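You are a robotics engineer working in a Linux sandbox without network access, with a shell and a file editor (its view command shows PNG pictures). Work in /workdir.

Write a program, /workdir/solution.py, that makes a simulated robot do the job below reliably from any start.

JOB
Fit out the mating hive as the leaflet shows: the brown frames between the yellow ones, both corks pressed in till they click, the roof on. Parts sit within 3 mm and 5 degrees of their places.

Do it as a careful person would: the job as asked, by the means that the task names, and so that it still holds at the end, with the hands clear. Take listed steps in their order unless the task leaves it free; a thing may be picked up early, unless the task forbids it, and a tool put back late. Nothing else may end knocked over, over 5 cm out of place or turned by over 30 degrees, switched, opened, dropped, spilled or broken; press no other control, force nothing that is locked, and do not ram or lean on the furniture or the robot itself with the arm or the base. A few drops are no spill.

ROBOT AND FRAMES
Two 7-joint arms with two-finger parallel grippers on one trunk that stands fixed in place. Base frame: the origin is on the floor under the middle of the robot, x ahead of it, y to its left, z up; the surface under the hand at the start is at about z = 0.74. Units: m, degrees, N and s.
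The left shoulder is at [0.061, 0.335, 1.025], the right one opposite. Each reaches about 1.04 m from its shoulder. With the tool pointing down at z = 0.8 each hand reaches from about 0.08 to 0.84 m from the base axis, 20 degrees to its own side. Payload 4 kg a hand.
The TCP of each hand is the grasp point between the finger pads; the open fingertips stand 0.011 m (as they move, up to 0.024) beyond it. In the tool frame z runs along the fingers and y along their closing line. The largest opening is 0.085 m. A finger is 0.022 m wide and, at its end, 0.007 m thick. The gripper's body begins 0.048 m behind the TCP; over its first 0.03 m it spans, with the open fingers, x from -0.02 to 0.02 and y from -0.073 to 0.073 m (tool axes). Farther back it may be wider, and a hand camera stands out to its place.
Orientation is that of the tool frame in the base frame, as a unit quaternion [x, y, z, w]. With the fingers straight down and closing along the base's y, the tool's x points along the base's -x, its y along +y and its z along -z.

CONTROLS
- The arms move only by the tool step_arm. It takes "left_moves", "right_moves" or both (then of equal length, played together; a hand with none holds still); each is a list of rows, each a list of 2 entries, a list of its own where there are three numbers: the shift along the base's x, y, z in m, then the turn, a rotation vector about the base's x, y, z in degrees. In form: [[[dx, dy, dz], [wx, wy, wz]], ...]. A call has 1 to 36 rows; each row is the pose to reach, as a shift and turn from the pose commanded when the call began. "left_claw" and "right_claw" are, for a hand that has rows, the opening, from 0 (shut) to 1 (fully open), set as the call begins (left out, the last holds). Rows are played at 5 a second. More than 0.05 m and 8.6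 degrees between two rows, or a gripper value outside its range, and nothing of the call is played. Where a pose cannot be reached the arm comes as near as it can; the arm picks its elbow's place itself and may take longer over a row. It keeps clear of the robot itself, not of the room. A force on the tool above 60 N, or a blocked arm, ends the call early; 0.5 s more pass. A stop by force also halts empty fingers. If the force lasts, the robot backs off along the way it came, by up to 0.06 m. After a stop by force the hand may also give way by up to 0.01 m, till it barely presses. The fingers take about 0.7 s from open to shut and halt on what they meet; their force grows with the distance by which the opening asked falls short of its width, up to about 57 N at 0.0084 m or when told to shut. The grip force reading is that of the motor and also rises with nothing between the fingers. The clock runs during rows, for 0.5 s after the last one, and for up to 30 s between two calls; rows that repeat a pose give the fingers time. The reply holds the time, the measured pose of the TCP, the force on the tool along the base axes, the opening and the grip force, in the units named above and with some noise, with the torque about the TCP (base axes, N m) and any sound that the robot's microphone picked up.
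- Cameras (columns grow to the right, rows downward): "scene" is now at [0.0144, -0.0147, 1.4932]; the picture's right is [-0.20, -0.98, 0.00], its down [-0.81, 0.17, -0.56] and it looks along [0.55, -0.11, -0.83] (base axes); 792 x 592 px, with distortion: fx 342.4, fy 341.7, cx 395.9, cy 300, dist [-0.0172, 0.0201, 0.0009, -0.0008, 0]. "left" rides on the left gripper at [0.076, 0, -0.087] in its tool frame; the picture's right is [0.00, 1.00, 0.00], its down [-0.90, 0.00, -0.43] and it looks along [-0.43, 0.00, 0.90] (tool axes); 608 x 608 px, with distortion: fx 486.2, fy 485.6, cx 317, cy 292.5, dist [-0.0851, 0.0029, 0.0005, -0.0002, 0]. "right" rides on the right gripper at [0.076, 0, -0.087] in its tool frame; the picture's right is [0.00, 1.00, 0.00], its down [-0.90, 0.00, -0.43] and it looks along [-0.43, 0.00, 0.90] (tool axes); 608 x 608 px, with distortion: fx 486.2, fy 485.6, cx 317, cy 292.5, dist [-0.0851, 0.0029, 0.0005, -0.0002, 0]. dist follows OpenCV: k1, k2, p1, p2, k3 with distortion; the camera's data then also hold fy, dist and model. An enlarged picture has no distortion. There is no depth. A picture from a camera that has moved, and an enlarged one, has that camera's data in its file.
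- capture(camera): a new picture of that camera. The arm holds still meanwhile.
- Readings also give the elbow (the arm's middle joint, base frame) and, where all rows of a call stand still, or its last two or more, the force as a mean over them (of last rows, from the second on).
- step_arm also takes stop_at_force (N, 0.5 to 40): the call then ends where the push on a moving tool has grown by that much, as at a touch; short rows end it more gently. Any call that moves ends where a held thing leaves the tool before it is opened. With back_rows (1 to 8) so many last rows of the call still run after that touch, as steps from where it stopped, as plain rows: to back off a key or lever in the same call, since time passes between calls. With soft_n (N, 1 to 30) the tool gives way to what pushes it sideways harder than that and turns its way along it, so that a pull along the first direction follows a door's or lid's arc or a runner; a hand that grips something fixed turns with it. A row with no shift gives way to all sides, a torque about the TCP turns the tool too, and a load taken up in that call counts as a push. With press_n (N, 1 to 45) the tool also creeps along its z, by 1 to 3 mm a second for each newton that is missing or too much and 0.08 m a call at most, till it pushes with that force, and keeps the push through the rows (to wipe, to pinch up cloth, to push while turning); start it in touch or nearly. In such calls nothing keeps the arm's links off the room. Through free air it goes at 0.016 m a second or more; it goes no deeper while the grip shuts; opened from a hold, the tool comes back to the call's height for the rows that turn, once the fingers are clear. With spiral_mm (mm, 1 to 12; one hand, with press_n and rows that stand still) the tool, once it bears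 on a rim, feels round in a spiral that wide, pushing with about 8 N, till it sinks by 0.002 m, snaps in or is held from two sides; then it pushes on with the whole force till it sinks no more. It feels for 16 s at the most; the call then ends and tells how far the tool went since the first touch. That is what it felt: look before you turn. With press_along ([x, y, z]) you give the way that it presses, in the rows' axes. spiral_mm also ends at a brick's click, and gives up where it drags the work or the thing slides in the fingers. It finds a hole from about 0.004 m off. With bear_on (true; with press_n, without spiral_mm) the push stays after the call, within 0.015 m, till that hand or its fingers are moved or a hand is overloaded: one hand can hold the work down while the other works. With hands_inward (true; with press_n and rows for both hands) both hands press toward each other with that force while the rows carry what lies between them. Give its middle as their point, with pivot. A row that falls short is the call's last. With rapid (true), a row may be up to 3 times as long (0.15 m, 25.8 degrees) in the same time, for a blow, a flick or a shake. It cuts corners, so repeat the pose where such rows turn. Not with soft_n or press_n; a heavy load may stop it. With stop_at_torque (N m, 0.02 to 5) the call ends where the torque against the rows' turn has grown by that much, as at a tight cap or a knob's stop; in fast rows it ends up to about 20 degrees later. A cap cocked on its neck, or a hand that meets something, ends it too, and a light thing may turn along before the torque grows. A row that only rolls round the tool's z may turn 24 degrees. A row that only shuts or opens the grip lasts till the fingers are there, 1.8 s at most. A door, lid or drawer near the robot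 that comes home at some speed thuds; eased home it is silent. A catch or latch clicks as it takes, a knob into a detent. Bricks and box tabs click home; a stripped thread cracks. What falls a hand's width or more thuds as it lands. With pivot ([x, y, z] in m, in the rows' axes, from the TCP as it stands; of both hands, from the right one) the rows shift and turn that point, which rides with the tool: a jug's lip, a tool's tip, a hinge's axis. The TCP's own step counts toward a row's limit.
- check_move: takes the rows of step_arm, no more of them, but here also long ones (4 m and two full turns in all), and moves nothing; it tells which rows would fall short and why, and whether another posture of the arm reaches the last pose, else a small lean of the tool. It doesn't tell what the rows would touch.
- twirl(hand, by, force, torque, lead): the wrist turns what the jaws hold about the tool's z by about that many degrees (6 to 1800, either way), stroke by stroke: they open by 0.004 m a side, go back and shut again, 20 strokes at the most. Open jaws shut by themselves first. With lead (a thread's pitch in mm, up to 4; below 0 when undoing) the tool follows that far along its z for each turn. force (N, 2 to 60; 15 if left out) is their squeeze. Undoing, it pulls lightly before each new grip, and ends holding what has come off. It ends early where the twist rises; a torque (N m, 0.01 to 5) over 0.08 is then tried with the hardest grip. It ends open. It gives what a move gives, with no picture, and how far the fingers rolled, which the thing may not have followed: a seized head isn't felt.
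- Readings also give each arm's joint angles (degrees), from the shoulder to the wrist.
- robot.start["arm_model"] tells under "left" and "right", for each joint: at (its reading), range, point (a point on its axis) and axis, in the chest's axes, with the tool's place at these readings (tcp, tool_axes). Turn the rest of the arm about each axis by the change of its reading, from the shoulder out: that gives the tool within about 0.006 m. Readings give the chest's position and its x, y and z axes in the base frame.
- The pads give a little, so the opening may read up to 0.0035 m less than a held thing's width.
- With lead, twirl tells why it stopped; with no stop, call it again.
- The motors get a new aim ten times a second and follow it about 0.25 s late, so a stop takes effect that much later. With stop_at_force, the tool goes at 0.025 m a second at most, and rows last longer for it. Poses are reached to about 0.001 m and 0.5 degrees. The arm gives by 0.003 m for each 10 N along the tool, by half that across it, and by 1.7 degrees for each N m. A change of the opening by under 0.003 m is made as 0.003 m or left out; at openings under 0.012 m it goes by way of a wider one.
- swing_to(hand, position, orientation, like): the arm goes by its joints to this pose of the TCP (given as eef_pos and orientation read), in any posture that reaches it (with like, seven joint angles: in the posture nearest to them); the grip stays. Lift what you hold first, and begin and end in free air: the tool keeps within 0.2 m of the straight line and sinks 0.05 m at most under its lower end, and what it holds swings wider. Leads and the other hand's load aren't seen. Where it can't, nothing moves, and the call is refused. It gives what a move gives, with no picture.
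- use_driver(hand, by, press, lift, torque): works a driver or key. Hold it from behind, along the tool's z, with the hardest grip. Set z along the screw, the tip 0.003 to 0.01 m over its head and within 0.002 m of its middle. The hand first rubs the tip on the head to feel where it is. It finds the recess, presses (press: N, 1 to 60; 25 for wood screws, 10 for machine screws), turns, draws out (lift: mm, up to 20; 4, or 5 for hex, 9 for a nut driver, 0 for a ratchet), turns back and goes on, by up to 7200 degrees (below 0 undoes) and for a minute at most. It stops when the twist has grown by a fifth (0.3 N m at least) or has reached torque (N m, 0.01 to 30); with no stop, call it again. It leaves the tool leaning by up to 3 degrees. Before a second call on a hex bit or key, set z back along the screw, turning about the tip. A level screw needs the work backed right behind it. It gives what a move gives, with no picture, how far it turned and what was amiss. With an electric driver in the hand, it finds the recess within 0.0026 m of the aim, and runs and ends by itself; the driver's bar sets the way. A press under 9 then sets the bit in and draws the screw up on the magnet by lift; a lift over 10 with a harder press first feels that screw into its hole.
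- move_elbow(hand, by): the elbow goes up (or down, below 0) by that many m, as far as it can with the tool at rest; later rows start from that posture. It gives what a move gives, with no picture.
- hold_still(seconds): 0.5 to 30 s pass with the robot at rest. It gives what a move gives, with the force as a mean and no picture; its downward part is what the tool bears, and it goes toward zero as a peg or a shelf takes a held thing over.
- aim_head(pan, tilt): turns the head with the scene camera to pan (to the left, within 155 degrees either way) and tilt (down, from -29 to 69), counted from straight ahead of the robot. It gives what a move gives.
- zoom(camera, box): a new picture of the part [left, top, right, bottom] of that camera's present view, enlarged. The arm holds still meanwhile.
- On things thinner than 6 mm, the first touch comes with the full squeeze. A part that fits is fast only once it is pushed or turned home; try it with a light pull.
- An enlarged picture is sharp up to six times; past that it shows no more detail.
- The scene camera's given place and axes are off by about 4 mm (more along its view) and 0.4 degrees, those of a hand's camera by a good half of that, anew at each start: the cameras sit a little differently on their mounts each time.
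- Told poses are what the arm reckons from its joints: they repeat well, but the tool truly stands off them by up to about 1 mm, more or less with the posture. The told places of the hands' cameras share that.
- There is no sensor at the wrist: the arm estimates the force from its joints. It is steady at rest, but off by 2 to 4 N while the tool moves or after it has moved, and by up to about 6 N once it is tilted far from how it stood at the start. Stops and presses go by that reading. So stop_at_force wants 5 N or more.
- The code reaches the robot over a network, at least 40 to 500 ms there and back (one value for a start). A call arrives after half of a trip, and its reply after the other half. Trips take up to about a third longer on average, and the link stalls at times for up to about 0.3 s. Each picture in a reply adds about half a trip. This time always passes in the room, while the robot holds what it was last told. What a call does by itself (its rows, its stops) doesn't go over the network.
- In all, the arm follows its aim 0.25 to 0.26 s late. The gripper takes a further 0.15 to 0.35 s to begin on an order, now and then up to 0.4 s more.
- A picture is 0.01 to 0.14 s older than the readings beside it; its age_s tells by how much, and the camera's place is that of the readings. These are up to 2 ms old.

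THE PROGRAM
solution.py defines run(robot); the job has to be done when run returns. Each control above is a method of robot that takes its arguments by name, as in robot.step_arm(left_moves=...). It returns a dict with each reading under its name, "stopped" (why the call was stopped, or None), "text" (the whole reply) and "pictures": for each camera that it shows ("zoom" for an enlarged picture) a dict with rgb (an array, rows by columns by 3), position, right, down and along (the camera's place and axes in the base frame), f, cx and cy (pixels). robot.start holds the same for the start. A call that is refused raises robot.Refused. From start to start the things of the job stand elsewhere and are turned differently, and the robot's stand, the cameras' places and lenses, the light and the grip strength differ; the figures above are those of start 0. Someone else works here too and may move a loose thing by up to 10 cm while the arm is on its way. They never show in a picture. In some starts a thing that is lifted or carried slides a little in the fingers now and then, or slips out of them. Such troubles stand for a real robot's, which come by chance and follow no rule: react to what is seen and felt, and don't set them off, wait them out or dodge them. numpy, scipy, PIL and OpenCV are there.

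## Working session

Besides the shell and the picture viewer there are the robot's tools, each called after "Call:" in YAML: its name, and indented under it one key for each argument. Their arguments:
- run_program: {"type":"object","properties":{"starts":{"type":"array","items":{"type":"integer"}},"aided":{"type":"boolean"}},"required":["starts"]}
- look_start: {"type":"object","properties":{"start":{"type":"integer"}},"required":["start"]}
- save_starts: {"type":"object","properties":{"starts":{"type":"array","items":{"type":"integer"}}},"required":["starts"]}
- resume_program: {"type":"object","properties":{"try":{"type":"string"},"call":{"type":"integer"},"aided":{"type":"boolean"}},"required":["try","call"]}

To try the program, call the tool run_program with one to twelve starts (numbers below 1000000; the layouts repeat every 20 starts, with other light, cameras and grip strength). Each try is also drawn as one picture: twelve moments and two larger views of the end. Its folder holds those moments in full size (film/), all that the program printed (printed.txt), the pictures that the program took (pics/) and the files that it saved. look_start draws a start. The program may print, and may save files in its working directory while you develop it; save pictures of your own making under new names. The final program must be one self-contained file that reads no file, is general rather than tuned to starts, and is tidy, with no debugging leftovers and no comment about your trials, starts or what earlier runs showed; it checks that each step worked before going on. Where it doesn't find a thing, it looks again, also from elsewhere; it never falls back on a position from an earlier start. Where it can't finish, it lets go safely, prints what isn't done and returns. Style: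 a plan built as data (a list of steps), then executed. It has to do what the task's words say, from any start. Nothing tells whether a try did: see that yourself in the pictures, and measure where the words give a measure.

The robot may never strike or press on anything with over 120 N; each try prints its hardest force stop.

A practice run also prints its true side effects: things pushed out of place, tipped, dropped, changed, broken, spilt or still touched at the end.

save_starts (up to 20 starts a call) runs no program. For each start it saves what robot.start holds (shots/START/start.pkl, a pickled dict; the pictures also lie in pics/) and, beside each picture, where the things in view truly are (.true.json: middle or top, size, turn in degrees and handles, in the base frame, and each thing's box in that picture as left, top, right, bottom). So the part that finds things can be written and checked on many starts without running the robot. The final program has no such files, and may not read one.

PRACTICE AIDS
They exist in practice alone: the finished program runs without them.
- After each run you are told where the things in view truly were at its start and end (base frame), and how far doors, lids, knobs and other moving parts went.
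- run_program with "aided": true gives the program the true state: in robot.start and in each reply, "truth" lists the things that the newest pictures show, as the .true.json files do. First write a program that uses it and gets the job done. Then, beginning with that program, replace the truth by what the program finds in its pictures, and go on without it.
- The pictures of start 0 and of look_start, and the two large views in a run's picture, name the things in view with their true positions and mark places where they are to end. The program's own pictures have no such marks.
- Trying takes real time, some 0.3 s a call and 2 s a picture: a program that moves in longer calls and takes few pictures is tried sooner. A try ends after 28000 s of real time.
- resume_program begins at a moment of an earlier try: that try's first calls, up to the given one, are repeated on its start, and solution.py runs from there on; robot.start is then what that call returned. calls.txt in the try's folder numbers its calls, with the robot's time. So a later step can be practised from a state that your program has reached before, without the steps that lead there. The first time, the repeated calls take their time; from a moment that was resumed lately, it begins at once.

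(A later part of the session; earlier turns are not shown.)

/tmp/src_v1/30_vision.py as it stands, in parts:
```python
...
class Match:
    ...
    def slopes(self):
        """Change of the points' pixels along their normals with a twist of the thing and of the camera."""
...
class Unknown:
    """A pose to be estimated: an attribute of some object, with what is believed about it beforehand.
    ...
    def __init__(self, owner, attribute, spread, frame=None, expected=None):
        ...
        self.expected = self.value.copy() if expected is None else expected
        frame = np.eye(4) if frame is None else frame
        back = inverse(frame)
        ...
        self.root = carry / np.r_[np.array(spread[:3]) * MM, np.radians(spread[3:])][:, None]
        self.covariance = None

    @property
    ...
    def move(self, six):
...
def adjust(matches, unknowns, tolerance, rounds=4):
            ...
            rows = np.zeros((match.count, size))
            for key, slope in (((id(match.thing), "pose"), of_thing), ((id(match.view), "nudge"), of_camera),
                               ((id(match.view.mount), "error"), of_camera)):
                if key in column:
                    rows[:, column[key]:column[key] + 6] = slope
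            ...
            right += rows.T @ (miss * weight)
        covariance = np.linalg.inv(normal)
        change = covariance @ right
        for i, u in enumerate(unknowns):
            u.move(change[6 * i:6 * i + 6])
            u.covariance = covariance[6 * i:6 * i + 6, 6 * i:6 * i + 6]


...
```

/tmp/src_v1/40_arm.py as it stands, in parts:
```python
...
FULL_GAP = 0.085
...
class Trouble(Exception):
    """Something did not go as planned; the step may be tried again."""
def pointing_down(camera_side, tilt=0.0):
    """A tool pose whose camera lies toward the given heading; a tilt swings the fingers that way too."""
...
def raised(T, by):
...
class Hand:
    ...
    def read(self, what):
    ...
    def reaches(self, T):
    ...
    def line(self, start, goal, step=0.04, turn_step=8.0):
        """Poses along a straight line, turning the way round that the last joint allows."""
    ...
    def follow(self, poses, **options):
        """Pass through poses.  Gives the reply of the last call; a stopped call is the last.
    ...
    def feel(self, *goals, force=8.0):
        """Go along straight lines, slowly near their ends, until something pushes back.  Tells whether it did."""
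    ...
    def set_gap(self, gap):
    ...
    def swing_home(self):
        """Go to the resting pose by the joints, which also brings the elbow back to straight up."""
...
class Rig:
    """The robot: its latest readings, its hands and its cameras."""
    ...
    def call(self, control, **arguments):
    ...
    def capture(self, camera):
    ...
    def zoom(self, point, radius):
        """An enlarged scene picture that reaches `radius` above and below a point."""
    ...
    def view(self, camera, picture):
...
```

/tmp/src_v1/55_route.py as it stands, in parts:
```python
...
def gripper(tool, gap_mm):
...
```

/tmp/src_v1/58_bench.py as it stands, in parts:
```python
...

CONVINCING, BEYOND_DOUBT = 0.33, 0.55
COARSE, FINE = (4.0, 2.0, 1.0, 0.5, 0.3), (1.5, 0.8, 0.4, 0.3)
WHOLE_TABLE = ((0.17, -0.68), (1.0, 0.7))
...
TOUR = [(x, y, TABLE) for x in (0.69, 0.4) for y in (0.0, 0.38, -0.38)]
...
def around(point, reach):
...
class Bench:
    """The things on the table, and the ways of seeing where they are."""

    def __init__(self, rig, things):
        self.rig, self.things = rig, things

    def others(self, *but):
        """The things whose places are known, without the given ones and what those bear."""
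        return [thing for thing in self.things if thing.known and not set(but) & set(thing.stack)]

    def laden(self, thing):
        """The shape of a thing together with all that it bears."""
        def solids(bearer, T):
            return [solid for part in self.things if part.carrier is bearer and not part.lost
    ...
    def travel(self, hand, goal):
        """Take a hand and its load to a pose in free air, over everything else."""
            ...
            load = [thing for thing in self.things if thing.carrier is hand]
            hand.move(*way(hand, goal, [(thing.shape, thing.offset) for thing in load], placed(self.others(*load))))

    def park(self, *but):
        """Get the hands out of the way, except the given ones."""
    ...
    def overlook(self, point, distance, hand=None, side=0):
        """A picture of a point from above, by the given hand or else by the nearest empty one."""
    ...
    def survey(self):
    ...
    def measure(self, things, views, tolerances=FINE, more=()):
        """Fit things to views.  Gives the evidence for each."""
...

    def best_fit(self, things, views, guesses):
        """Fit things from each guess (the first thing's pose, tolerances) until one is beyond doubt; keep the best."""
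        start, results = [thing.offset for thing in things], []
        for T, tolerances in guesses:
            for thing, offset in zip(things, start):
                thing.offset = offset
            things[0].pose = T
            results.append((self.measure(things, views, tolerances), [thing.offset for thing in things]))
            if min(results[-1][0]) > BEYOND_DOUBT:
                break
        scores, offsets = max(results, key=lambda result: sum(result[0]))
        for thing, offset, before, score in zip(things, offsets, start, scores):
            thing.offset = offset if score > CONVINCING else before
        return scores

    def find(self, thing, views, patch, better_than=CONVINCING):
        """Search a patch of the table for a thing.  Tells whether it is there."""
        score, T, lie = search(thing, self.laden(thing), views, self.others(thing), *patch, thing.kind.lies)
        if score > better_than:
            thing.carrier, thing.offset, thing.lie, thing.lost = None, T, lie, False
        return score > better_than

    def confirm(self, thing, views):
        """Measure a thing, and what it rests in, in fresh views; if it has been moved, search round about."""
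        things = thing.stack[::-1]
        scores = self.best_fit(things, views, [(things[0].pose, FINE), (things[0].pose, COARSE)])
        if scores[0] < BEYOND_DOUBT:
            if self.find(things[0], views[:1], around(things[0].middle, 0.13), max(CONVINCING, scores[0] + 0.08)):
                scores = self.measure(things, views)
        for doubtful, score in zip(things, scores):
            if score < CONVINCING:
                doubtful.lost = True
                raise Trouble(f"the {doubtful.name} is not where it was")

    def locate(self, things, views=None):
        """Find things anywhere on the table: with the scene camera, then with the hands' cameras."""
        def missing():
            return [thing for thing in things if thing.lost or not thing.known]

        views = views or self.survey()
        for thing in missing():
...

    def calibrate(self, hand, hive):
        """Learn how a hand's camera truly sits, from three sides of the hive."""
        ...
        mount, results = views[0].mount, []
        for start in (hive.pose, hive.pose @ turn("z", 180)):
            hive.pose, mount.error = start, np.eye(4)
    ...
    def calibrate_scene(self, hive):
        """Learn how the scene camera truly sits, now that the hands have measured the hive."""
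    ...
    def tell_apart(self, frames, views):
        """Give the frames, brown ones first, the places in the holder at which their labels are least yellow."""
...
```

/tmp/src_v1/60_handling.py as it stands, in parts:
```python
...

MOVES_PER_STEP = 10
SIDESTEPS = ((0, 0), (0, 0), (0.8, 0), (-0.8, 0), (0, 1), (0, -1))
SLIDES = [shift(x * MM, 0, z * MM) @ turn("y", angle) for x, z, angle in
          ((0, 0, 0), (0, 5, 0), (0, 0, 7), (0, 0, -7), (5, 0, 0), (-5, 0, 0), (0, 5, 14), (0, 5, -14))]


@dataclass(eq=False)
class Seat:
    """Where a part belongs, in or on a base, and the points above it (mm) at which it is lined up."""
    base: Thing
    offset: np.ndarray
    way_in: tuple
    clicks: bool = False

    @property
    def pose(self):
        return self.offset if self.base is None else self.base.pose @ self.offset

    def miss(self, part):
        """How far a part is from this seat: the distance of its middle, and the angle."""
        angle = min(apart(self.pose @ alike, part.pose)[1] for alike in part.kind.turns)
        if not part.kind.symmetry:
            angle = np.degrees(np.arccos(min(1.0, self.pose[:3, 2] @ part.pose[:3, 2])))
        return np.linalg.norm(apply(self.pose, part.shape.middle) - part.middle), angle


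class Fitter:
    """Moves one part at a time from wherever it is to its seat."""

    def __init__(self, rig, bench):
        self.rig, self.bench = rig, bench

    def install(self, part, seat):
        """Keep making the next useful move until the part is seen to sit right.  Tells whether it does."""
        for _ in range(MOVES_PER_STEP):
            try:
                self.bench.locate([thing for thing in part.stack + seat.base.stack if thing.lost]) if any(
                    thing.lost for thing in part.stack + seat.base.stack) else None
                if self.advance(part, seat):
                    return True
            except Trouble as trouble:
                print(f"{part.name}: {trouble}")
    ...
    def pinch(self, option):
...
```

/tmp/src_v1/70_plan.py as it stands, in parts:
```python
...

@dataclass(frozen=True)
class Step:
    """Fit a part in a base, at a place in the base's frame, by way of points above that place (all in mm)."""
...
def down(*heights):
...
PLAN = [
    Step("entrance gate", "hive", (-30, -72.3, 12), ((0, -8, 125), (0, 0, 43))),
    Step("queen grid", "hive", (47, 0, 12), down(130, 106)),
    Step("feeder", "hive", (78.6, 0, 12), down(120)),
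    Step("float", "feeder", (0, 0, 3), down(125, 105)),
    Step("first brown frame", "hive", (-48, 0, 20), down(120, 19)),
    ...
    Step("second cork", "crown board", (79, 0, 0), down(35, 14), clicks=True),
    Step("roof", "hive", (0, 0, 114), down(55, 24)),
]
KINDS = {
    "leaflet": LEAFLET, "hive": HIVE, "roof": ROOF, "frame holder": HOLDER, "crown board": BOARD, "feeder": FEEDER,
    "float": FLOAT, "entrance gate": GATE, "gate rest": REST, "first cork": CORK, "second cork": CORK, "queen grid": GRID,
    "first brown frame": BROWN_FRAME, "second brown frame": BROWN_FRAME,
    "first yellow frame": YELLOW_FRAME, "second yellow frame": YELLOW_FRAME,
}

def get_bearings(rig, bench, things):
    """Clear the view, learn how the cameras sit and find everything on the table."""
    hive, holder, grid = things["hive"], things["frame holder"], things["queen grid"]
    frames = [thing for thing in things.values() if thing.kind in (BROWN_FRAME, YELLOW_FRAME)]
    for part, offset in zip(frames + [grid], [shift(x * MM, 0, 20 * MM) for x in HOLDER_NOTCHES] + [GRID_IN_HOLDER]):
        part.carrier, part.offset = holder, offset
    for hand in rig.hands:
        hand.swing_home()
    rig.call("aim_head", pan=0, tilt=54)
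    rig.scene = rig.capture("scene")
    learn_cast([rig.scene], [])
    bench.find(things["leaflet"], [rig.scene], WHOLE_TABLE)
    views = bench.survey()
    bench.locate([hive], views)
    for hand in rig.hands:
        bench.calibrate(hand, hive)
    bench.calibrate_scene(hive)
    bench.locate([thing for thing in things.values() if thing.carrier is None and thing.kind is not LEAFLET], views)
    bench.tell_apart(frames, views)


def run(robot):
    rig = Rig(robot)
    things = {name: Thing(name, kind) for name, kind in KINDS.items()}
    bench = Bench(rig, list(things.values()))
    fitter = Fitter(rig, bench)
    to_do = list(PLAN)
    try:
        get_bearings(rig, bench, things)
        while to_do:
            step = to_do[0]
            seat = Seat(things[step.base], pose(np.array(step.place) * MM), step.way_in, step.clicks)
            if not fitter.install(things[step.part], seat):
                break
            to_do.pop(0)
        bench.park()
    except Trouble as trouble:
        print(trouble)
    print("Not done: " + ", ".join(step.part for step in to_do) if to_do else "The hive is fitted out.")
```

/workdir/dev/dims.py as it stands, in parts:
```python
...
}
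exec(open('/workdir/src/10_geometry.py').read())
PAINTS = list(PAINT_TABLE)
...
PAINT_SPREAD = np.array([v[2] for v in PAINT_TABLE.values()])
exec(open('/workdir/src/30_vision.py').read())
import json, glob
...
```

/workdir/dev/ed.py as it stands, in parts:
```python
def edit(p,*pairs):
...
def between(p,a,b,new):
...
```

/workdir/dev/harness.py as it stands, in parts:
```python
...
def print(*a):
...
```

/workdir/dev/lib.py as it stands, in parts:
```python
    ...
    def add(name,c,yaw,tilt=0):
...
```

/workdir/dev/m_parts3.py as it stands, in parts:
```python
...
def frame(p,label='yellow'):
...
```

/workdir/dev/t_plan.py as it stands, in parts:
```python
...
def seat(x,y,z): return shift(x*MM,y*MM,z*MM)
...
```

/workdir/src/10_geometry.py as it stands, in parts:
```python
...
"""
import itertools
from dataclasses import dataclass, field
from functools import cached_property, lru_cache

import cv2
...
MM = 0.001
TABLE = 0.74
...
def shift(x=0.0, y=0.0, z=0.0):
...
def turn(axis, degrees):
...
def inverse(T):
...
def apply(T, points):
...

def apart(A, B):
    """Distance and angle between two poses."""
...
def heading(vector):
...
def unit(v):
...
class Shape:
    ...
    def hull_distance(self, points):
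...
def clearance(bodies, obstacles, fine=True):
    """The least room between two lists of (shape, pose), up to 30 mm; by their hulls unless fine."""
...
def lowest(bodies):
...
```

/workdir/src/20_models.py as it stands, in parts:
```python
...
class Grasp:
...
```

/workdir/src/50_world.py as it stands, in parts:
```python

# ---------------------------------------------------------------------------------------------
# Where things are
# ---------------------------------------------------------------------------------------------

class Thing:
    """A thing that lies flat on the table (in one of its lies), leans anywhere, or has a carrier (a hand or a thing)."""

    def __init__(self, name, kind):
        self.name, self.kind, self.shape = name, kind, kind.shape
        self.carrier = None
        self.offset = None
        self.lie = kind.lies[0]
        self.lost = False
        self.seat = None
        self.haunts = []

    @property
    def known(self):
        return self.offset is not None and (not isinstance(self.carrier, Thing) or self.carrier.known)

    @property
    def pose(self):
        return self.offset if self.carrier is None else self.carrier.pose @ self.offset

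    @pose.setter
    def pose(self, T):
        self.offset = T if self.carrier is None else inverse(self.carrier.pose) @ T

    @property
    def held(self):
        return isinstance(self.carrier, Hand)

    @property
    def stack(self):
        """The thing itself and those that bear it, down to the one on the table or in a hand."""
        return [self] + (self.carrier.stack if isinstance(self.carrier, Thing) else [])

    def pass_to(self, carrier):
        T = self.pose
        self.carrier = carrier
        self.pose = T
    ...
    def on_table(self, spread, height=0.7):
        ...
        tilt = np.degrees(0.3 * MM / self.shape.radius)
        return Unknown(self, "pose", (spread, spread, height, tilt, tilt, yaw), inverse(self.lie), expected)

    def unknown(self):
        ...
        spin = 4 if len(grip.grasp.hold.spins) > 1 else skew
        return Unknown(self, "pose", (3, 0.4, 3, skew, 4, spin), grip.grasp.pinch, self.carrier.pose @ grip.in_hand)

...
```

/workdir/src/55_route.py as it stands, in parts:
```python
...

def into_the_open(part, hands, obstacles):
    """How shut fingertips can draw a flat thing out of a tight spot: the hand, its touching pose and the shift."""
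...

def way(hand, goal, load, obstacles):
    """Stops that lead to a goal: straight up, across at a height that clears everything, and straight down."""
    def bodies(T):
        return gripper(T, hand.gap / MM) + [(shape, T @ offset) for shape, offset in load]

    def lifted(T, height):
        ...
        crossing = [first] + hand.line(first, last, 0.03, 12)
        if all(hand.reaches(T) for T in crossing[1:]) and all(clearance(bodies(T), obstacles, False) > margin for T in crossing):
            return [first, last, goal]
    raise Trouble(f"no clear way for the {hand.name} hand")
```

```bash
cd /workdir && python3 - <<'E'
exec(open('dev/ed.py').read())
s=open('src/55_route.py').read()
open('dev/old_drag.txt','w').write(s[s.index('def into_the_open'):s.index('def way(')])
open('src/55_route.py','w').write('''

# ---------------------------------------------------------------------------------------------
# Choosing hands, grasps and ways
# ---------------------------------------------------------------------------------------------

CARRYING_HEIGHT = TABLE + 0.15
MEETING_POINT = (0.42, 0.0, 1.04)
MEETING_TURNS = [turn("z", yaw) @ turn("y", lean) for lean in (0, -30, 30) for yaw in (0, 30, -30)]
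DROPS = (2 * MM, 4 * MM, 6 * MM)
LETTING_GO = 4
STANDOFF = shift(z=-25 * MM)


@dataclass(eq=False)
class Option:
    """One hand and grasp for a part at one place.

    The hand comes down from `rise` above and goes the last bit along its fingers; in a snug place it goes straight
    up and down, and barely opens.  It treats the part as if it stood at `place @ alike`: turned so that it looks
    the same, or swivelled.
    """
    hand: Hand
    grasp: Grasp
    part: Thing
    place: np.ndarray
    alike: np.ndarray
    rise: float = 0.0
    obstacles: list = ()
    snug: bool = False
    swivel: float = 0.0
    drop: float = 0.0

    @property
    def tool(self):
        return self.place @ self.alike @ self.grasp.tool

    @property
    def hover(self):
        return self.tool if self.snug else self.tool @ STANDOFF

    @property
    def opening(self):
        """The gap (mm) with which the fingers come or go."""
        hold = self.grasp.hold
        return hold.width + (LETTING_GO if self.snug else hold.play + 0.55 * abs(self.swivel))

    @property
    def in_hand(self):
        """The part's pose in the tool's frame once the fingers have shut."""
        return inverse(self.grasp.askew(np.clip(self.swivel, -8, 8)) @ self.grasp.tool)

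    def spans(self, gap):
        """Whether shut fingers that stand so far apart have the part between them."""
        return -2.5 < gap / MM - self.grasp.hold.width < 2.5 + min(abs(self.swivel), 12) / 2

    @cached_property
    def strain(self):
        tool = self.tool
        lean = np.degrees(np.arccos(np.clip(-tool[2, 2], -1, 1)))
        if lean > 72:
            return np.inf
        return (self.grasp.cost / 2 + abs(self.swivel) / 15 + (max(lean - 15, 0) / 60) ** 2
                + max(self.hand.strain(raised(tool, height)) for height in (0, self.rise)))

    @cached_property
    def crowding(self):
        """A cost for the lack of room round the hand; infinite where it would strike something."""
        def room(T, obstacles=self.obstacles):
            return clearance(gripper(T, self.opening), obstacles)

        def cost(tight, enough):
            return 1.5 * max(0.0, 1 - tight / enough) ** 2

        hand, itself = gripper(self.tool, self.opening), [(self.part.shape, self.place)]
        if lowest(hand) < TABLE + 2 * MM or lowest(hand[1:]) < TABLE + 6 * MM or clearance(hand[1:], itself) < 3 * MM:
            return np.inf
        tight = room(self.tool)
        if tight < 1 * MM and not self.snug:
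            return np.inf
        above = min(room(raised(self.tool, height)) for height in (0.02, 0.05, 0.1))
        if not self.snug:
            above = min(above, *(room(raised(self.hover, height)) for height in (0.0, 0.04, 0.09)))
            if min(room(raised(self.hover, height), itself) for height in (0.015, 0.04, 0.07)) < 1 * MM:
                return np.inf
        tight = min(above, tight)
        if not self.snug or tight > 1 * MM:
            return cost(tight, 10 * MM) if tight > 1 * MM else np.inf
        self.drop = next((drop for drop in DROPS if room(raised(self.tool, drop)) > 0), DROPS[-1])
        tight = min(above, room(raised(self.tool, self.drop)))
        return self.drop / (8 * MM) + cost(tight, 3 * MM) if tight > -1.5 * MM else np.inf


@dataclass(eq=False)
class Carry:
    """One hand and grasp for a part in free air.  It counts as crowded unless it leads onward."""
    hand: Hand
    grasp: Grasp
    strain: float = 0.0
    onward: callable = bool

    @cached_property
    def crowding(self):
        return 0.0 if self.onward(self) else np.inf


def options(part, place, hands, obstacles, grasps, rise=None, snug=False):
    """The ways to take a part from a pose or, given a rise, to put it there."""
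    taking = rise is None
    rise = max(0.1, CARRYING_HEIGHT - lowest([(part.shape, place)])) if taking else rise
    found = [Option(hand, grasp, part, place, alike @ grasp.askew(swivel) if swivel else alike, rise, obstacles, snug, swivel)
             for hand, grasp, alike in itertools.product(hands, grasps, part.kind.turns)
             for swivel in (grasp.hold.swivels if taking else (0,))]
    return [option for option in found if option.strain < np.inf]


@dataclass(order=True)
class Route:
    """How a part is taken or is held, and what is done with it next."""
    cost: float = 20.0
    first: object = field(default=None, compare=False)
    then: object = field(default=None, compare=False)


def cheapest(firsts, thens, toll, to_beat, handing_over=False):
    """The best route from one of the first options to one of the others.  Room is worked out only where it may matter."""
    firsts, thens = (sorted(some, key=lambda option: option.strain) for some in (firsts, thens))
    for first in firsts:
        for then in thens:
            cost = toll + first.strain + then.strain
            if cost >= to_beat.cost:
                break
            if handing_over:
                suits = first.hand is not then.hand and first.grasp.tool[:3, 2] @ then.grasp.tool[:3, 2] < 0.6
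            else:
                suits = first.hand is then.hand and first.grasp is then.grasp
            if not suits:
                continue
            if first.crowding == np.inf:
                break
            cost += first.crowding + then.crowding
            if handing_over and cost < to_beat.cost:
                cost += awkwardness(first.hand, first.grasp, then.hand, then.grasp)
            to_beat = min(to_beat, Route(cost, first, then))
    return to_beat


def meeting(giver, held, taker, wanted, point):
    """The strain and the pose with which one hand offers a part to the other: both lean toward it, each from its side."""
    a, b = held.tool[:3, 2], wanted.tool[:3, 2]
    halfway = unit([a + b - 0.02 * held.tool[:3, 0], a - b])
    upright = pose(rotation=Rotation.align_vectors([(0, 0, -1), (0, -giver.side, 0)], halfway)[0].as_matrix())
    offers = []
    for number, variant in enumerate(MEETING_TURNS):
        T = pose(point) @ variant @ upright @ pose(-wanted.pinch[:3, 3])
        strain = giver.strain(T @ held.tool @ STANDOFF) + taker.strain(T @ wanted.tool @ STANDOFF)
        if strain < np.inf:
            strain += sum(max(hand.strain(T @ grasp.tool @ shift(z=-back)) for back in (0, 0.08))
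                          for hand, grasp in ((giver, held), (taker, wanted)))
        offers.append((strain / 2 + 0.3 * np.sqrt(number), number, T))
    return min(offers)[::2]


@lru_cache(maxsize=None)
def awkwardness(giver, held, taker, wanted):
    """A cost for passing a part from one grasp to another; infinite where the hands would touch."""
    room = min(clearance(gripper(held.tool, held.hold.width + held.hold.play * giving),
                         gripper(wanted.tool, wanted.hold.width + wanted.hold.play * (not giving))) for giving in (0, 1))
    if room < 1 * MM:
        return np.inf
    return meeting(giver, held, taker, wanted, MEETING_POINT)[0] + max(0.0, 1 - room / (8 * MM))


def meeting_place(giver, held, taker, wanted, part, obstacles):
    """Where a part changes hands: low, and over free table if the arms allow."""
    def cost(point):
        strain, T = meeting(giver, held, taker, wanted, point)
        bodies = [(part.shape, T)] + gripper(T @ held.tool, 60) + gripper(T @ wanted.tool, 60)
        if strain == np.inf or lowest(bodies) < TABLE + 0.05 or clearance(bodies, obstacles, fine=False) < 29 * MM:
            return np.inf, T
        below = min(shape.hull_distance(apply(inverse(U), [(*point[:2], TABLE + 0.01)]))[0] for shape, U in obstacles)
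        return strain + 4 * (point[2] - TABLE) + 8 * max(0.0, 0.12 - below) + np.linalg.norm(point[:2] - part.middle[:2]), T

    points = itertools.product((0.38, 0.45, 0.52), (-0.16, -0.08, 0.0, 0.08, 0.16), (0.88, 0.96, 1.04, 1.1))
    least, T = min((cost(np.array(point)) for point in points), key=lambda offer: offer[0])
    return T if least < np.inf else meeting(giver, held, taker, wanted, MEETING_POINT)[1]


def free_spots(part, attitude, obstacles, area):
    """Poses on the table, well apart, at which there is room for a part in an attitude; the handiest first."""
    spots = [np.array((x, y)) for x in np.arange(0.26, 0.72, 0.02) for y in np.arange(-0.5, 0.5, 0.02)
             if (area[:, :2] @ (x, y) + area[:, 2]).max() < 0.02]
    given = []
    for spot in sorted(spots, key=lambda spot: np.linalg.norm(spot - (0.4, 0)) + np.linalg.norm(spot - part.middle[:2]) / 2):
        T = shift(*spot, TABLE) @ attitude
        if all(np.linalg.norm(spot - other) > 0.08 for other in given):
            if clearance([(part.shape, T)], obstacles, fine=False) > 22 * MM:
                given.append(spot)
                yield T


def route(part, hands, obstacles, area):
    """The best way to bring a part to its seat: by one hand, from hand to hand, or by way of the table."""
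    def passes_on(carry):
        return cheapest([carry], puts, 0.0, Route(3.0), handing_over=True).then

    kind = part.kind
    puts = options(part, part.seat.pose, hands, obstacles, kind.grasps, part.seat.way_in[0][2] * MM, snug=True)
    if part.held:
        takes = [Carry(part.carrier, part.carrier.grip.grasp)]
    else:
        takes = options(part, part.pose, hands, obstacles, kind.all_grasps)
    best = cheapest(takes, puts, 0.0, Route())
    best = cheapest(takes, puts, 3.0, best, handing_over=True)
    if kind.stands and best.cost > 3.5:
        stops = []
        for yaw in range(0, kind.symmetry or 1, 45):
            for spot in itertools.islice(free_spots(part, turn("z", yaw), obstacles, area), 4):
                if cheapest(options(part, spot, hands, obstacles, kind.grasps), puts, 0.0, Route(2.5)).then:
                    stops += options(part, spot, hands, obstacles, kind.all_grasps, 0.06)
        best = cheapest(takes, stops, 4.5, best)
        best = cheapest(takes, stops, 7.0, best, handing_over=True)
    if best.cost > 7.0:
        carries = [Carry(hand, grasp, grasp.cost / 2, passes_on) for hand in hands for grasp in kind.all_grasps]
        best = cheapest(takes, carries, 7.0, best, handing_over=True)
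    return best


'''+s[s.index('def way('):])
edit('src/55_route.py',
('''        if all(hand.reaches(T) for T in crossing[1:]) and all(clearance(bodies(T), obstacles, False) > margin for T in crossing):
''','''        if all(hand.reaches(T) for T in crossing[1:]) and all(room(T) > margin for T in crossing):
'''),
('''    def bodies(T):
        return gripper(T, hand.gap / MM) + [(shape, T @ offset) for shape, offset in load]
''','''    def room(T):
        bodies = gripper(T, hand.gap / MM) + [(shape, T @ offset) for shape, offset in load]
        return min(lowest(bodies) - TABLE, clearance(bodies, obstacles, fine=False))
'''))
# chained unknowns
edit('src/10_geometry.py',('''def apart(A, B):''','''def adjoint(T):
    """The matrix that turns a twist in a pose's own frame into the same twist in the outer frame."""
    carry = np.zeros((6, 6))
    carry[:3, :3] = carry[3:, 3:] = T[:3, :3]
    carry[:3, 3:] = np.cross(T[:3, 3], T[:3, :3].T).T
    return carry


def apart(A, B):'''))
between('src/30_vision.py','        frame = np.eye(4) if frame is None else frame','        self.covariance = None','''        carry = np.eye(6) if frame is None else adjoint(inverse(frame))
        self.root = carry / np.r_[np.array(spread[:3]) * MM, np.radians(spread[3:])][:, None]
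''')
edit('src/30_vision.py',('''        self.covariance = None
''',''),
('''            for key, slope in (((id(match.thing), "pose"), of_thing), ((id(match.view), "nudge"), of_camera),
                               ((id(match.view.mount), "error"), of_camera)):
''','''            slopes = {(id(match.view), "nudge"): of_camera, (id(match.view.mount), "error"): of_camera}
            for bearer in match.thing.stack:
                slopes[id(bearer), "offset"] = of_thing @ adjoint(inverse(match.thing.pose) @ bearer.pose)
            for key, slope in slopes.items():
'''),
('''        covariance = np.linalg.inv(normal)
        change = covariance @ right
''','''        change = np.linalg.solve(normal, right)
'''),
('''            u.covariance = covariance[6 * i:6 * i + 6, 6 * i:6 * i + 6]
''',''))
s=open('src/50_world.py').read().replace('Unknown(self, "pose"','Unknown(self, "offset"').replace('self.carrier.pose @ grip.in_hand','grip.in_hand')
open('src/50_world.py','w').write(s)
edit('src/50_world.py',('''    @property
    def flat(self):''','''    @property
    def fitted(self):
        return self.carrier is self.seat.base and not self.lost and self.seat.is_filled_by(self)

    @property
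    def flat(self):'''))
E
grep -n "covariance" src/* dev/*.py | head
```

```text
(no output)
```

```bash
cd /workdir && python3 - <<'E'
exec(open('dev/ed.py').read())
between('src/58_bench.py','    def __init__(self, rig, things):','    def laden(','''    def __init__(self, rig, things):
        self.rig, self.things = rig, things
        self.area = None

    def others(self, *but, even_lost=False):
        """The things whose places are known, without the given ones and what those bear."""
        return [thing for thing in self.things if thing.known and not set(but) & set(thing.stack)
                and (even_lost or not any(bearer.lost for bearer in thing.stack))]

''')
edit('src/58_bench.py',
('''            hand.move(*way(hand, goal, [(thing.shape, thing.offset) for thing in load], placed(self.others(*load))))
''','''            obstacles = placed(self.others(*load, even_lost=True))
            hand.move(*way(hand, goal, [(thing.shape, thing.offset) for thing in load], obstacles))
'''))
between('src/58_bench.py','    def best_fit(','    def calibrate(','''    def best_fit(self, things, views, guesses):
        """Fit things from each guess (the first thing's pose, tolerances) until one is beyond doubt; keep the best."""
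        start, results = [thing.offset for thing in things], []
        for T, tolerances in guesses:
            for thing, offset in zip(things, start):
                thing.offset = offset
            things[0].pose = T
            results.append((self.measure(things, views, tolerances), [thing.pose for thing in things]))
            if min(results[-1][0]) > BEYOND_DOUBT:
                break
        scores, poses = max(results, key=lambda result: sum(result[0]))
        for thing, T, offset, score in zip(things, poses, start, scores):
            thing.offset = offset
            if score > CONVINCING:
                thing.pose = T
        return scores

    def search(self, thing, views, patch):
        return Search(thing, self.laden(thing), views, self.others(thing), patch)

    def accept(self, thing, sighting, better_than=CONVINCING):
        """Take a thing to be where it was sighted, if the evidence is good enough.  Tells whether it is."""
        if sighting.score > better_than:
            thing.carrier, thing.offset, thing.lie, thing.lost = None, sighting.pose, sighting.lie, False
        return sighting.score > better_than

    def confirm(self, thing, views):
        """Measure a thing, and what it rests in, in fresh views; if it has been moved, search round about."""
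        things = thing.stack[::-1]
        base = things[0]
        scores = self.best_fit(things, views, [(base.pose, FINE), (base.pose, COARSE)])
        if scores[0] < BEYOND_DOUBT and base.flat:
            sighting = self.search(base, views[:1], around(base.middle, 0.13)).on_table([base.lie])
            if self.accept(base, sighting, max(CONVINCING, scores[0] + 0.08)):
                scores = self.best_fit(things, views, [(base.pose, FINE)])
        if scores[-1] < CONVINCING:
            doubtful = next(t for t, score in zip(things, scores) if score < CONVINCING)
            doubtful.lost = True
            raise Trouble(f"the {doubtful.name} is not where it was")

    def sight(self, thing, views, patch, places):
        """The best sighting of a thing in a patch: at one of some places, on the table, or leaning anywhere."""
        search = self.search(thing, views, patch)
        best = max(search.at(places), search.on_table(thing.kind.lies if thing.seat else [thing.lie], 1))
        return max(best, search.anyhow()) if thing.seat and best.score < BEYOND_DOUBT else best

    def look_for(self, thing, point):
        """Look for a thing round a point, and then closely at what may be it.  Tells whether it is found."""
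        point = np.array([*point[:2], TABLE + 0.04])
        self.park()
        views = [self.rig.zoom(point, 0.25)]
        views.insert(0, self.overlook(point, 0.46))
        haunts = [base.pose @ offset for base, offset in thing.haunts]
        sighting = self.sight(thing, views, around(point, 0.2), haunts)
        if sighting.score < FAINT:
            return False
        middle = apply(sighting.pose, thing.shape.middle)
        views.insert(0, self.overlook(middle, 0.26 + thing.shape.radius / 2, side=70))
        return self.accept(thing, self.sight(thing, views, around(middle, 0.04), [sighting.pose]))

    def recover(self, thing):
        """Find a thing that has fallen, been moved or is hidden: round its last place first, then everywhere."""
        def points():
            if thing.known:
                yield thing.middle
            lies = thing.kind.lies if thing.known and thing.seat else thing.kind.lies[:1]
            sighting = self.search(thing, self.survey(), WHOLE_TABLE).on_table(lies)
            if sighting.score > FAINT:
                yield sighting.pose[:3, 3]
            yield from (other.middle for other in self.others(thing) if other.kind in (HIVE, HOLDER))
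            yield from TOUR

        if not any(self.look_for(thing, point) for point in points()):
            raise Trouble(f"the {thing.name} is nowhere to be seen")

    def locate(self, things, views):
        """Find things as they are laid out: with the scene camera, or else with the hands' cameras."""
        def missing():
            return [thing for thing in things if thing.lost or not thing.known]

        for thing in missing():
            self.accept(thing, self.search(thing, views, WHOLE_TABLE).on_table(thing.kind.lies[:1]))
        for point in TOUR:
            if missing():
                view = self.overlook(point, 0.46)
                for thing in missing():
                    self.accept(thing, self.search(thing, [view], around(point, 0.28)).on_table(thing.kind.lies[:1]))

''')
edit('src/58_bench.py',('CONVINCING, BEYOND_DOUBT = 0.33, 0.55','FAINT, CONVINCING, BEYOND_DOUBT = 0.18, 0.33, 0.55'),
('''        for start in (hive.pose, hive.pose @ turn("z", 180)):''','''        for start in (hive.pose, hive.pose @ turn("z", 180)):'''))

s=open('src/60_handling.py').read()
head=s[:s.index('MOVES_PER_STEP')]
open('src/60_handling.py','w').write(head+'''SIDESTEPS = ((0, 0), (0, 0), (0.8, 0), (-0.8, 0), (0, 1), (0, -1))
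SLIDES = [shift(x * MM, 0, z * MM) @ turn("y", angle) for x, z, angle in
          ((0, 0, 0), (0, 5, 0), (0, 0, 7), (0, 0, -7), (5, 0, 0), (-5, 0, 0), (0, 5, 14), (0, 5, -14))]


@dataclass(eq=False)
class Seat:
    """Where a part belongs, in or on a base, and the points above it (mm) at which it is lined up.

    The part may have to be pressed till it clicks, and it may cover another one, which then has to sit right.
    """
    base: Thing
    offset: np.ndarray
    way_in: tuple
    awaits_click: bool = False
    covers: Thing = None

    @property
    def pose(self):
        return self.offset if self.base is None else self.base.pose @ self.offset

    def miss(self, part):
        """How far a part is from this seat: the distance of its middle, and the angle."""
        angle = min(apart(self.pose @ alike, part.pose)[1] for alike in part.kind.turns)
        if not part.kind.symmetry:
            angle = np.degrees(np.arccos(min(1.0, self.pose[:3, 2] @ part.pose[:3, 2])))
        return np.linalg.norm(apply(self.pose, part.shape.middle) - part.middle), angle

    def is_close_to(self, part):
        distance, angle = self.miss(part)
        return distance < 6 * MM and angle < 8

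    def is_filled_by(self, part):
        if part.kind is CORK:
            return self.is_close_to(part) and not self.awaits_click
        distance, angle = self.miss(part)
        return distance < 2.6 * MM and angle < 4


class Fitter:
    """Moves one part at a time from wherever it is to its seat."""

    def __init__(self, rig, bench):
        self.rig, self.bench = rig, bench

    def advance(self, part):
        """Make the next move that brings a part nearer to being fitted."""
        seat = part.seat
        lost = [thing for thing in seat.base.stack[::-1] + part.stack[::-1] if thing.lost or thing.offset is None]
        busy = [hand for hand in self.rig.hands if hand.grip and hand.grip.part is not part]
        if busy:
            self.set_aside(busy[0])
        elif lost:
            self.bench.recover(lost[0])
        elif part.carrier is None and seat.is_close_to(part):
            part.pass_to(seat.base)
            self.bench.confirm(part, [self.bench.overlook(part.middle, 0.33), self.rig.zoom(part.middle, 0.15)])
        elif seat.awaits_click and not part.held and seat.is_close_to(part):
            self.press(part)
        else:
            self.carry_on(part)

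    def carry_on(self, part):
        best = route(part, self.rig.hands, placed(self.bench.others(part)), self.bench.area)
        if best.then is None:
            part.lost = not part.held
            if part.held:
                self.set_aside(part.carrier)
            raise Trouble("no hand can bring it to its place")
        try:
            if not part.held:
                self.take(best.first)
            elif best.then.hand is not part.carrier:
                self.hand_over(part, best.then.hand, best.then.grasp)
            elif best.then.snug:
                self.put(best.then, part.seat)
            else:
                self.put(best.then, Seat(None, best.then.place, ((0, 0, best.then.rise / MM), (0, 0, 15))))
        except Trouble:
            (best.then if part.held else best.first).grasp.cost += 0.6
            raise

    def back_off(self):
        """After trouble: note what has slipped, and lift the hands clear."""
        for hand in self.rig.hands:
            if hand.grip and not hand.holding:
                self.forget(hand)
            load = placed([hand.grip.part]) if hand.grip else []
            lift = CARRYING_HEIGHT - lowest(gripper(hand.pose, hand.gap / MM) + load)
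            if lift > 0:
                hand.follow(hand.line(hand.aim, raised(hand.aim, lift), 0.015))

    def forget(self, hand):
        """Note that a part has left a hand and will have to be looked for."""
        part, hand.grip = hand.grip.part, None
        part.pass_to(None)
        part.lost = True

    def set_aside(self, hand):
        """Lay a part down gently on a free spot of the table, as it hangs in the hand."""
        part = hand.grip.part
        attitude = lying(part.shape, -part.pose[2, :3])
        attitude = pose(rotation=part.pose[:3, :3] @ attitude[:3, :3].T) @ attitude
        obstacles = placed(self.bench.others(part))
        for yaw in (0, 45, -45, 90, -90):
            for spot in free_spots(part, turn("z", yaw) @ attitude, obstacles, self.bench.area):
                tool = spot @ inverse(part.offset)
                if hand.strain(tool) < np.inf and clearance(gripper(tool, FULL_GAP / MM), obstacles) > 10 * MM:
                    self.bench.park(hand)
                    self.bench.travel(hand, raised(tool, 0.04))
                    hand.feel(raised(tool, -10 * MM))
                    opening = hand.grip.opening
                    self.forget(hand)
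                    hand.set_gap(opening * MM)
                    hand.move(hand.aim @ STANDOFF, step=0.01)
                    hand.lift(0.08)
                    return
        raise Trouble(f"there is no room to lay the {part.name} down")

    def take(self, option):
        hand, part = option.hand, option.part
        self.bench.park(hand)
        hand.set_gap(option.opening * MM)
        self.bench.travel(hand, raised(option.hover, option.rise - 0.025))
        planned = option.place
        for near in (False, True):
            if near and hand.feel(option.hover):
                raise Trouble("the hand met something on its way down")
            self.bench.confirm(part, [self.rig.capture(hand.name)])
            if np.any(np.array(apart(planned, part.pose)) > (12 * MM, 8)):
                raise Trouble("it lies elsewhere than was thought")
            option.place = part.pose
        try:
            if hand.feel(option.hover @ shift(z=1 * MM), option.tool) and apart(hand.pose, option.tool)[0] > 2 * MM:
                raise Trouble("the fingers met something on their way down")
            if part.carrier:
                part.haunts.append((part.carrier, part.offset))
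            rise = 0.04 if part.flat else option.rise
            self.pinch(option)
        except Trouble:
            hand.move(option.hover, step=0.01)
            raise
        hand.lift(rise)
        self.require_hold(hand)

    def pinch(self, option):
        hand, part = option.hand, option.part
        hand.set_gap(0.0)
        if not option.spans(hand.gap):
            hand.set_gap(option.opening * MM)
            raise Trouble("the fingers did not close on it")
        hand.grip, part.carrier, part.offset = option, hand, option.in_hand

    def require_hold(self, hand):
        if not hand.holding:
            raise Trouble("it slipped out of the fingers")

    def see_held(self, part, views, bases=()):
        """Measure how a part sits in the fingers, along with what it is to go into."""
        self.require_hold(part.carrier)
        pinch = part.carrier.grip.grasp.pinch
        guesses = [(part.pose, FINE)] + [(part.pose @ pinch @ slide @ inverse(pinch), COARSE) for slide in SLIDES]
        if self.bench.best_fit([part], views, guesses)[0] < CONVINCING:
            raise Trouble("it cannot be made out between the fingers")
        if bases:
            self.bench.confirm(bases[0], views[::-1])
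            self.bench.best_fit(list(bases[::-1]) + [part], views, [(bases[-1].pose, FINE[1:])])

    def hand_over(self, part, taker, grasp):
        giver = part.carrier
        held = giver.grip.grasp
        meet = meeting_place(giver, held, taker, grasp, part, placed(self.bench.others(part)))
        self.bench.park(giver)
        self.bench.travel(giver, meet @ held.tool)
        self.see_held(part, [self.rig.capture(giver.name), self.rig.zoom(part.middle, 0.1)])
        giver.move(meet @ inverse(part.offset))
        receive = Option(taker, grasp, part, meet, np.eye(4))
        taker.set_gap(receive.opening * MM)
        self.bench.travel(taker, receive.tool @ shift(z=-0.08))
        try:
            taker.move(receive.tool @ shift(z=-0.03), step=0.02)
            self.see_held(part, [self.rig.capture(hand.name) for hand in (giver, taker)])
            receive.place = part.pose
            if taker.feel(receive.tool @ shift(z=-0.029), receive.tool):
                raise Trouble("the hands met")
            self.require_hold(giver)
            self.pinch(receive)
        except Trouble:
            taker.move(taker.aim @ shift(z=-0.08), step=0.02)
            raise
        giver.grip = None
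        giver.set_gap((held.hold.width + held.hold.play) * MM)
        giver.move(giver.aim @ shift(z=-0.07), step=0.015)
        self.bench.park(taker)
        self.require_hold(taker)

    def put(self, option, seat):
        hand, part = option.hand, option.part
        bases = (seat.covers or seat.base).stack if seat.base else []

        def tool(point):
            return seat.pose @ pose(np.array(point) * MM) @ option.alike @ inverse(part.offset)

        def line_up(point):
            for _ in range(3):
                views = [self.rig.capture(hand.name), self.rig.zoom((part.middle + seat.pose[:3, 3]) / 2, 0.15)]
                self.see_held(part, views, bases)
                distance, angle = apart(hand.pose @ part.offset, tool(point) @ part.offset)
                if apart(planned, seat.pose)[0] > 15 * MM or not all(base.fitted for base in bases[:-1]):
                    raise Trouble(f"the {bases[0].name} has shifted")
                if distance < 3 * MM and angle < 2:
                    return
                hand.move(tool(point), step=0.01)

        planned = seat.pose
        self.bench.park(hand)
        self.bench.travel(hand, tool(seat.way_in[0]))
        bottom = option.drop / MM - 0.5
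        for point, following in zip(seat.way_in, seat.way_in[1:] + ((0, 0, bottom),)):
            for sidestep in SIDESTEPS:
                line_up(point)
                start, goal = (tool(np.add(p, (*sidestep, 0))) for p in (point, following))
                if not hand.feel(start, start, goal) or (hand.pose - goal)[2, 3] < (7 if seat.awaits_click else 2) * MM:
                    break
                self.require_hold(hand)
                hand.lift((start - hand.aim)[2, 3])
            else:
                raise Trouble("it does not go in")
        self.require_hold(hand)
        part.carrier, hand.grip = seat.base, None
        part.pose, part.lie = seat.pose @ option.alike, np.eye(4)
        hand.set_gap(option.opening * MM)
        if not option.snug:
            hand.move(hand.aim @ STANDOFF, step=0.01)
        hand.lift(0.08)
        self.inspect(part, hand)

    def press(self, part):
        """Push a part down with shut fingertips, harder and harder, until it clicks."""
        def touch(hand, side, tilt):
            top = apply(part.pose, (0, 0, part.shape.high[2]))
            return pose(top) @ pointing_down(heading(top - hand.shoulder) + side, tilt) @ shift(z=-fingertip(0.0))

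        def cost(stance):
            T = touch(*stance)
            return stance[0].strain(T) + abs(stance[2]) / 10 + np.hypot(*np.divide(apart(stance[0].aim, T), (0.3, 90)))

        stance = min(itertools.product(self.rig.hands, range(-120, 121, 15), (0, 10, -10, 20, -20)), key=cost)
        hand = stance[0]
        self.bench.park(hand)
        self.bench.travel(hand, raised(touch(*stance), 0.07))
        self.inspect(part, hand)
        hand.set_gap(0.0)
        hand.move(raised(touch(*stance), 12 * MM), step=0.02)
        self.rig.sounds = ""
        hand.feel(raised(touch(*stance), -8 * MM))
        for _ in range(12):
            if "snap" in self.rig.sounds or "click" in self.rig.sounds or hand.force > 50:
                break
            hand.follow([raised(hand.aim, -depth * MM) for depth in (1, 2, 2)])
        clicked = "snap" in self.rig.sounds or "click" in self.rig.sounds
        hand.lift((touch(*stance) - hand.aim)[2, 3] + 0.06)
        hand.set_gap(FULL_GAP)
        self.inspect(part, hand)
        part.seat.awaits_click = not clicked and (part.pose - part.seat.pose)[2, 3] > 1.0 * MM

    def inspect(self, part, hand):
        """Measure a part that has been let go, with the camera of a hand above it and with the scene camera."""
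        self.bench.confirm(part, [self.rig.capture(hand.name), self.rig.zoom(part.middle, 0.15)])
''')
edit('src/70_plan.py',
('''    clicks: bool = False
''','''    clicks: bool = False
    covers: str = None
'''),
('''(0, 0, 114), down(55, 24)),''','''(0, 0, 114), down(55, 24), covers="crown board"),'''),
('''@dataclass(frozen=True)
class Step:''','''MOVES_PER_STEP = 24


@dataclass(frozen=True)
class Step:'''))
between('src/70_plan.py','def get_bearings',None,'''def get_bearings(rig, bench, things):
    """Clear the view, learn how the cameras sit and find everything on the table."""
    hive, holder, grid, leaflet = (things[name] for name in ("hive", "frame holder", "queen grid", "leaflet"))
    frames = [thing for thing in things.values() if thing.kind in (BROWN_FRAME, YELLOW_FRAME)]
    for part, offset in zip(frames + [grid], [shift(x * MM, 0, 20 * MM) for x in HOLDER_NOTCHES] + [GRID_IN_HOLDER]):
        part.carrier, part.offset = holder, offset
    for hand in rig.hands:
        hand.swing_home()
    rig.call("aim_head", pan=0, tilt=54)
    rig.scene = rig.capture("scene")
    learn_cast([rig.scene], [])
    bench.accept(leaflet, bench.search(leaflet, [rig.scene], WHOLE_TABLE).on_table(LEAFLET.lies[:1]))
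    bench.locate([hive], bench.survey())
    if not hive.known:
        raise Trouble("the hive is nowhere to be seen")
    for hand in rig.hands:
        bench.calibrate(hand, hive)
    bench.calibrate_scene(hive)
    views = bench.survey()
    bench.locate([thing for thing in things.values() if thing.carrier is None and thing is not leaflet], views)
    if not holder.known:
        raise Trouble("the frame holder is nowhere to be seen")
    bench.tell_apart(frames, views)
    bench.area = ConvexHull([thing.middle[:2] for thing in bench.others(leaflet)]).equations


def persist(fitter, name, action, attempts):
    """Carry out an action; after trouble, back off and try again.  Tells whether it went through."""
    for _ in range(attempts):
        try:
            action()
            return True
        except Trouble as trouble:
            print(f"{name}: {trouble}")
            with suppress(Trouble):
                fitter.back_off()
    return False


def run(robot):
    rig = Rig(robot)
    things = {name: Thing(name, kind) for name, kind in KINDS.items()}
    bench = Bench(rig, list(things.values()))
    fitter = Fitter(rig, bench)
    for step in PLAN:
        part = things[step.part]
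        part.seat = Seat(things[step.base], pose(np.array(step.place) * MM), step.way_in, step.clicks, things.get(step.covers))
        part.haunts.append((part.seat.base, part.seat.offset))

    def open_steps():
        return [step for step in PLAN if not things[step.part].fitted]

    moves = Counter()
    if persist(fitter, "looking round", lambda: get_bearings(rig, bench, things), 3):
        while open_steps() and moves[step := open_steps()[0]] < MOVES_PER_STEP:
            moves[step] += 1
            persist(fitter, step.part, lambda: fitter.advance(things[step.part]), 1)
    for hand in rig.hands:
        persist(fitter, "letting go", lambda: hand.grip and fitter.set_aside(hand), 3)
    persist(fitter, "clearing the hands", bench.park, 3)
    print("Not done: " + ", ".join(step.part for step in open_steps()) if open_steps() else "The hive is fitted out.")
''')
edit('src/10_geometry.py',('import itertools\n','import itertools\nfrom collections import Counter\nfrom contextlib import suppress\n'))
E
cat dev/t_plan.py | head -40
```

```text
exec(open('/workdir/dev/lib.py').read())
def seat(x,y,z): return shift(x*MM,y*MM,z*MM)
for s in map(int,sys.argv[1:]):
    rb=FakeRobot(); rb.start=pickle.load(open(f'/workdir/shots/{s}/start.pkl','rb')); rig=Rig(rb)
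    th=[]
    for t in truth(s):
        o=Thing(t.name,TKINDS[t.name]); o.offset=t.pose; th.append(o)
    N=lambda n:[t for t in th if t.name==n]
    H=N('mating hive')[0]; B=N('crown board')[0]; F=N('syrup feeder')[0]
    steps=[(N('entrance gate')[0],H,seat(-30,-72.85,12),125),(N('queen grid')[0],H,seat(47,0,12),130),(F,H,seat(78.6,0,12),130),(N('feeder float')[0],F,seat(0,0,3),125),
      (N('comb frame')[0],H,seat(-48,0,20),125),(N('comb frame')[1],H,seat(-12,0,20),125),(N('foundation frame')[0],H,seat(-84,0,20),125),(N('foundation frame')[1],H,seat(24,0,20),125),
      (B,H,seat(0,0,124),30),(N('feed hole cork')[0],B,seat(-79,0,0),35),(N('feed hole cork')[1],B,seat(79,0,0),35),(N('hive roof')[0],H,seat(0,0,114),55)]
    out=[]; t0=time.time()
    def d(o): return '%s%d:%.1f+%.1f'%(o.hand.name[0],np.degrees(np.arccos(-o.tool[2,2].clip(-1,1)))+.5,o.strain,o.crowding)+('d%d'%(o.drop*1000) if o.drop else '')
    for p,b,S,rise in steps:
        oth=[t for t in th if t is not p]; ob=placed(oth)
        takes=options(p,p.pose,rig.hands,ob); puts=options(p,b.pose@S,rig.hands,ob,rise*MM)
        r=by_one_hand(takes,puts); how=''
        if not r: r=from_hand_to_hand(takes,puts); how='H'
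        if not r and p.kind.lies and takes and puts: r=by_way_of_table(p,takes,puts,rig.hands,oth); how='T'
        out.append(p.name.split()[-1]+' '+(how+' '+d(r[0])+' '+d(r[1]) if r else 'NONE %d %d'%(len(takes),len(puts))))
        p.offset=b.pose@S
    print(s,'%.0fs'%(time.time()-t0),' | '.join(out),flush=True)
```

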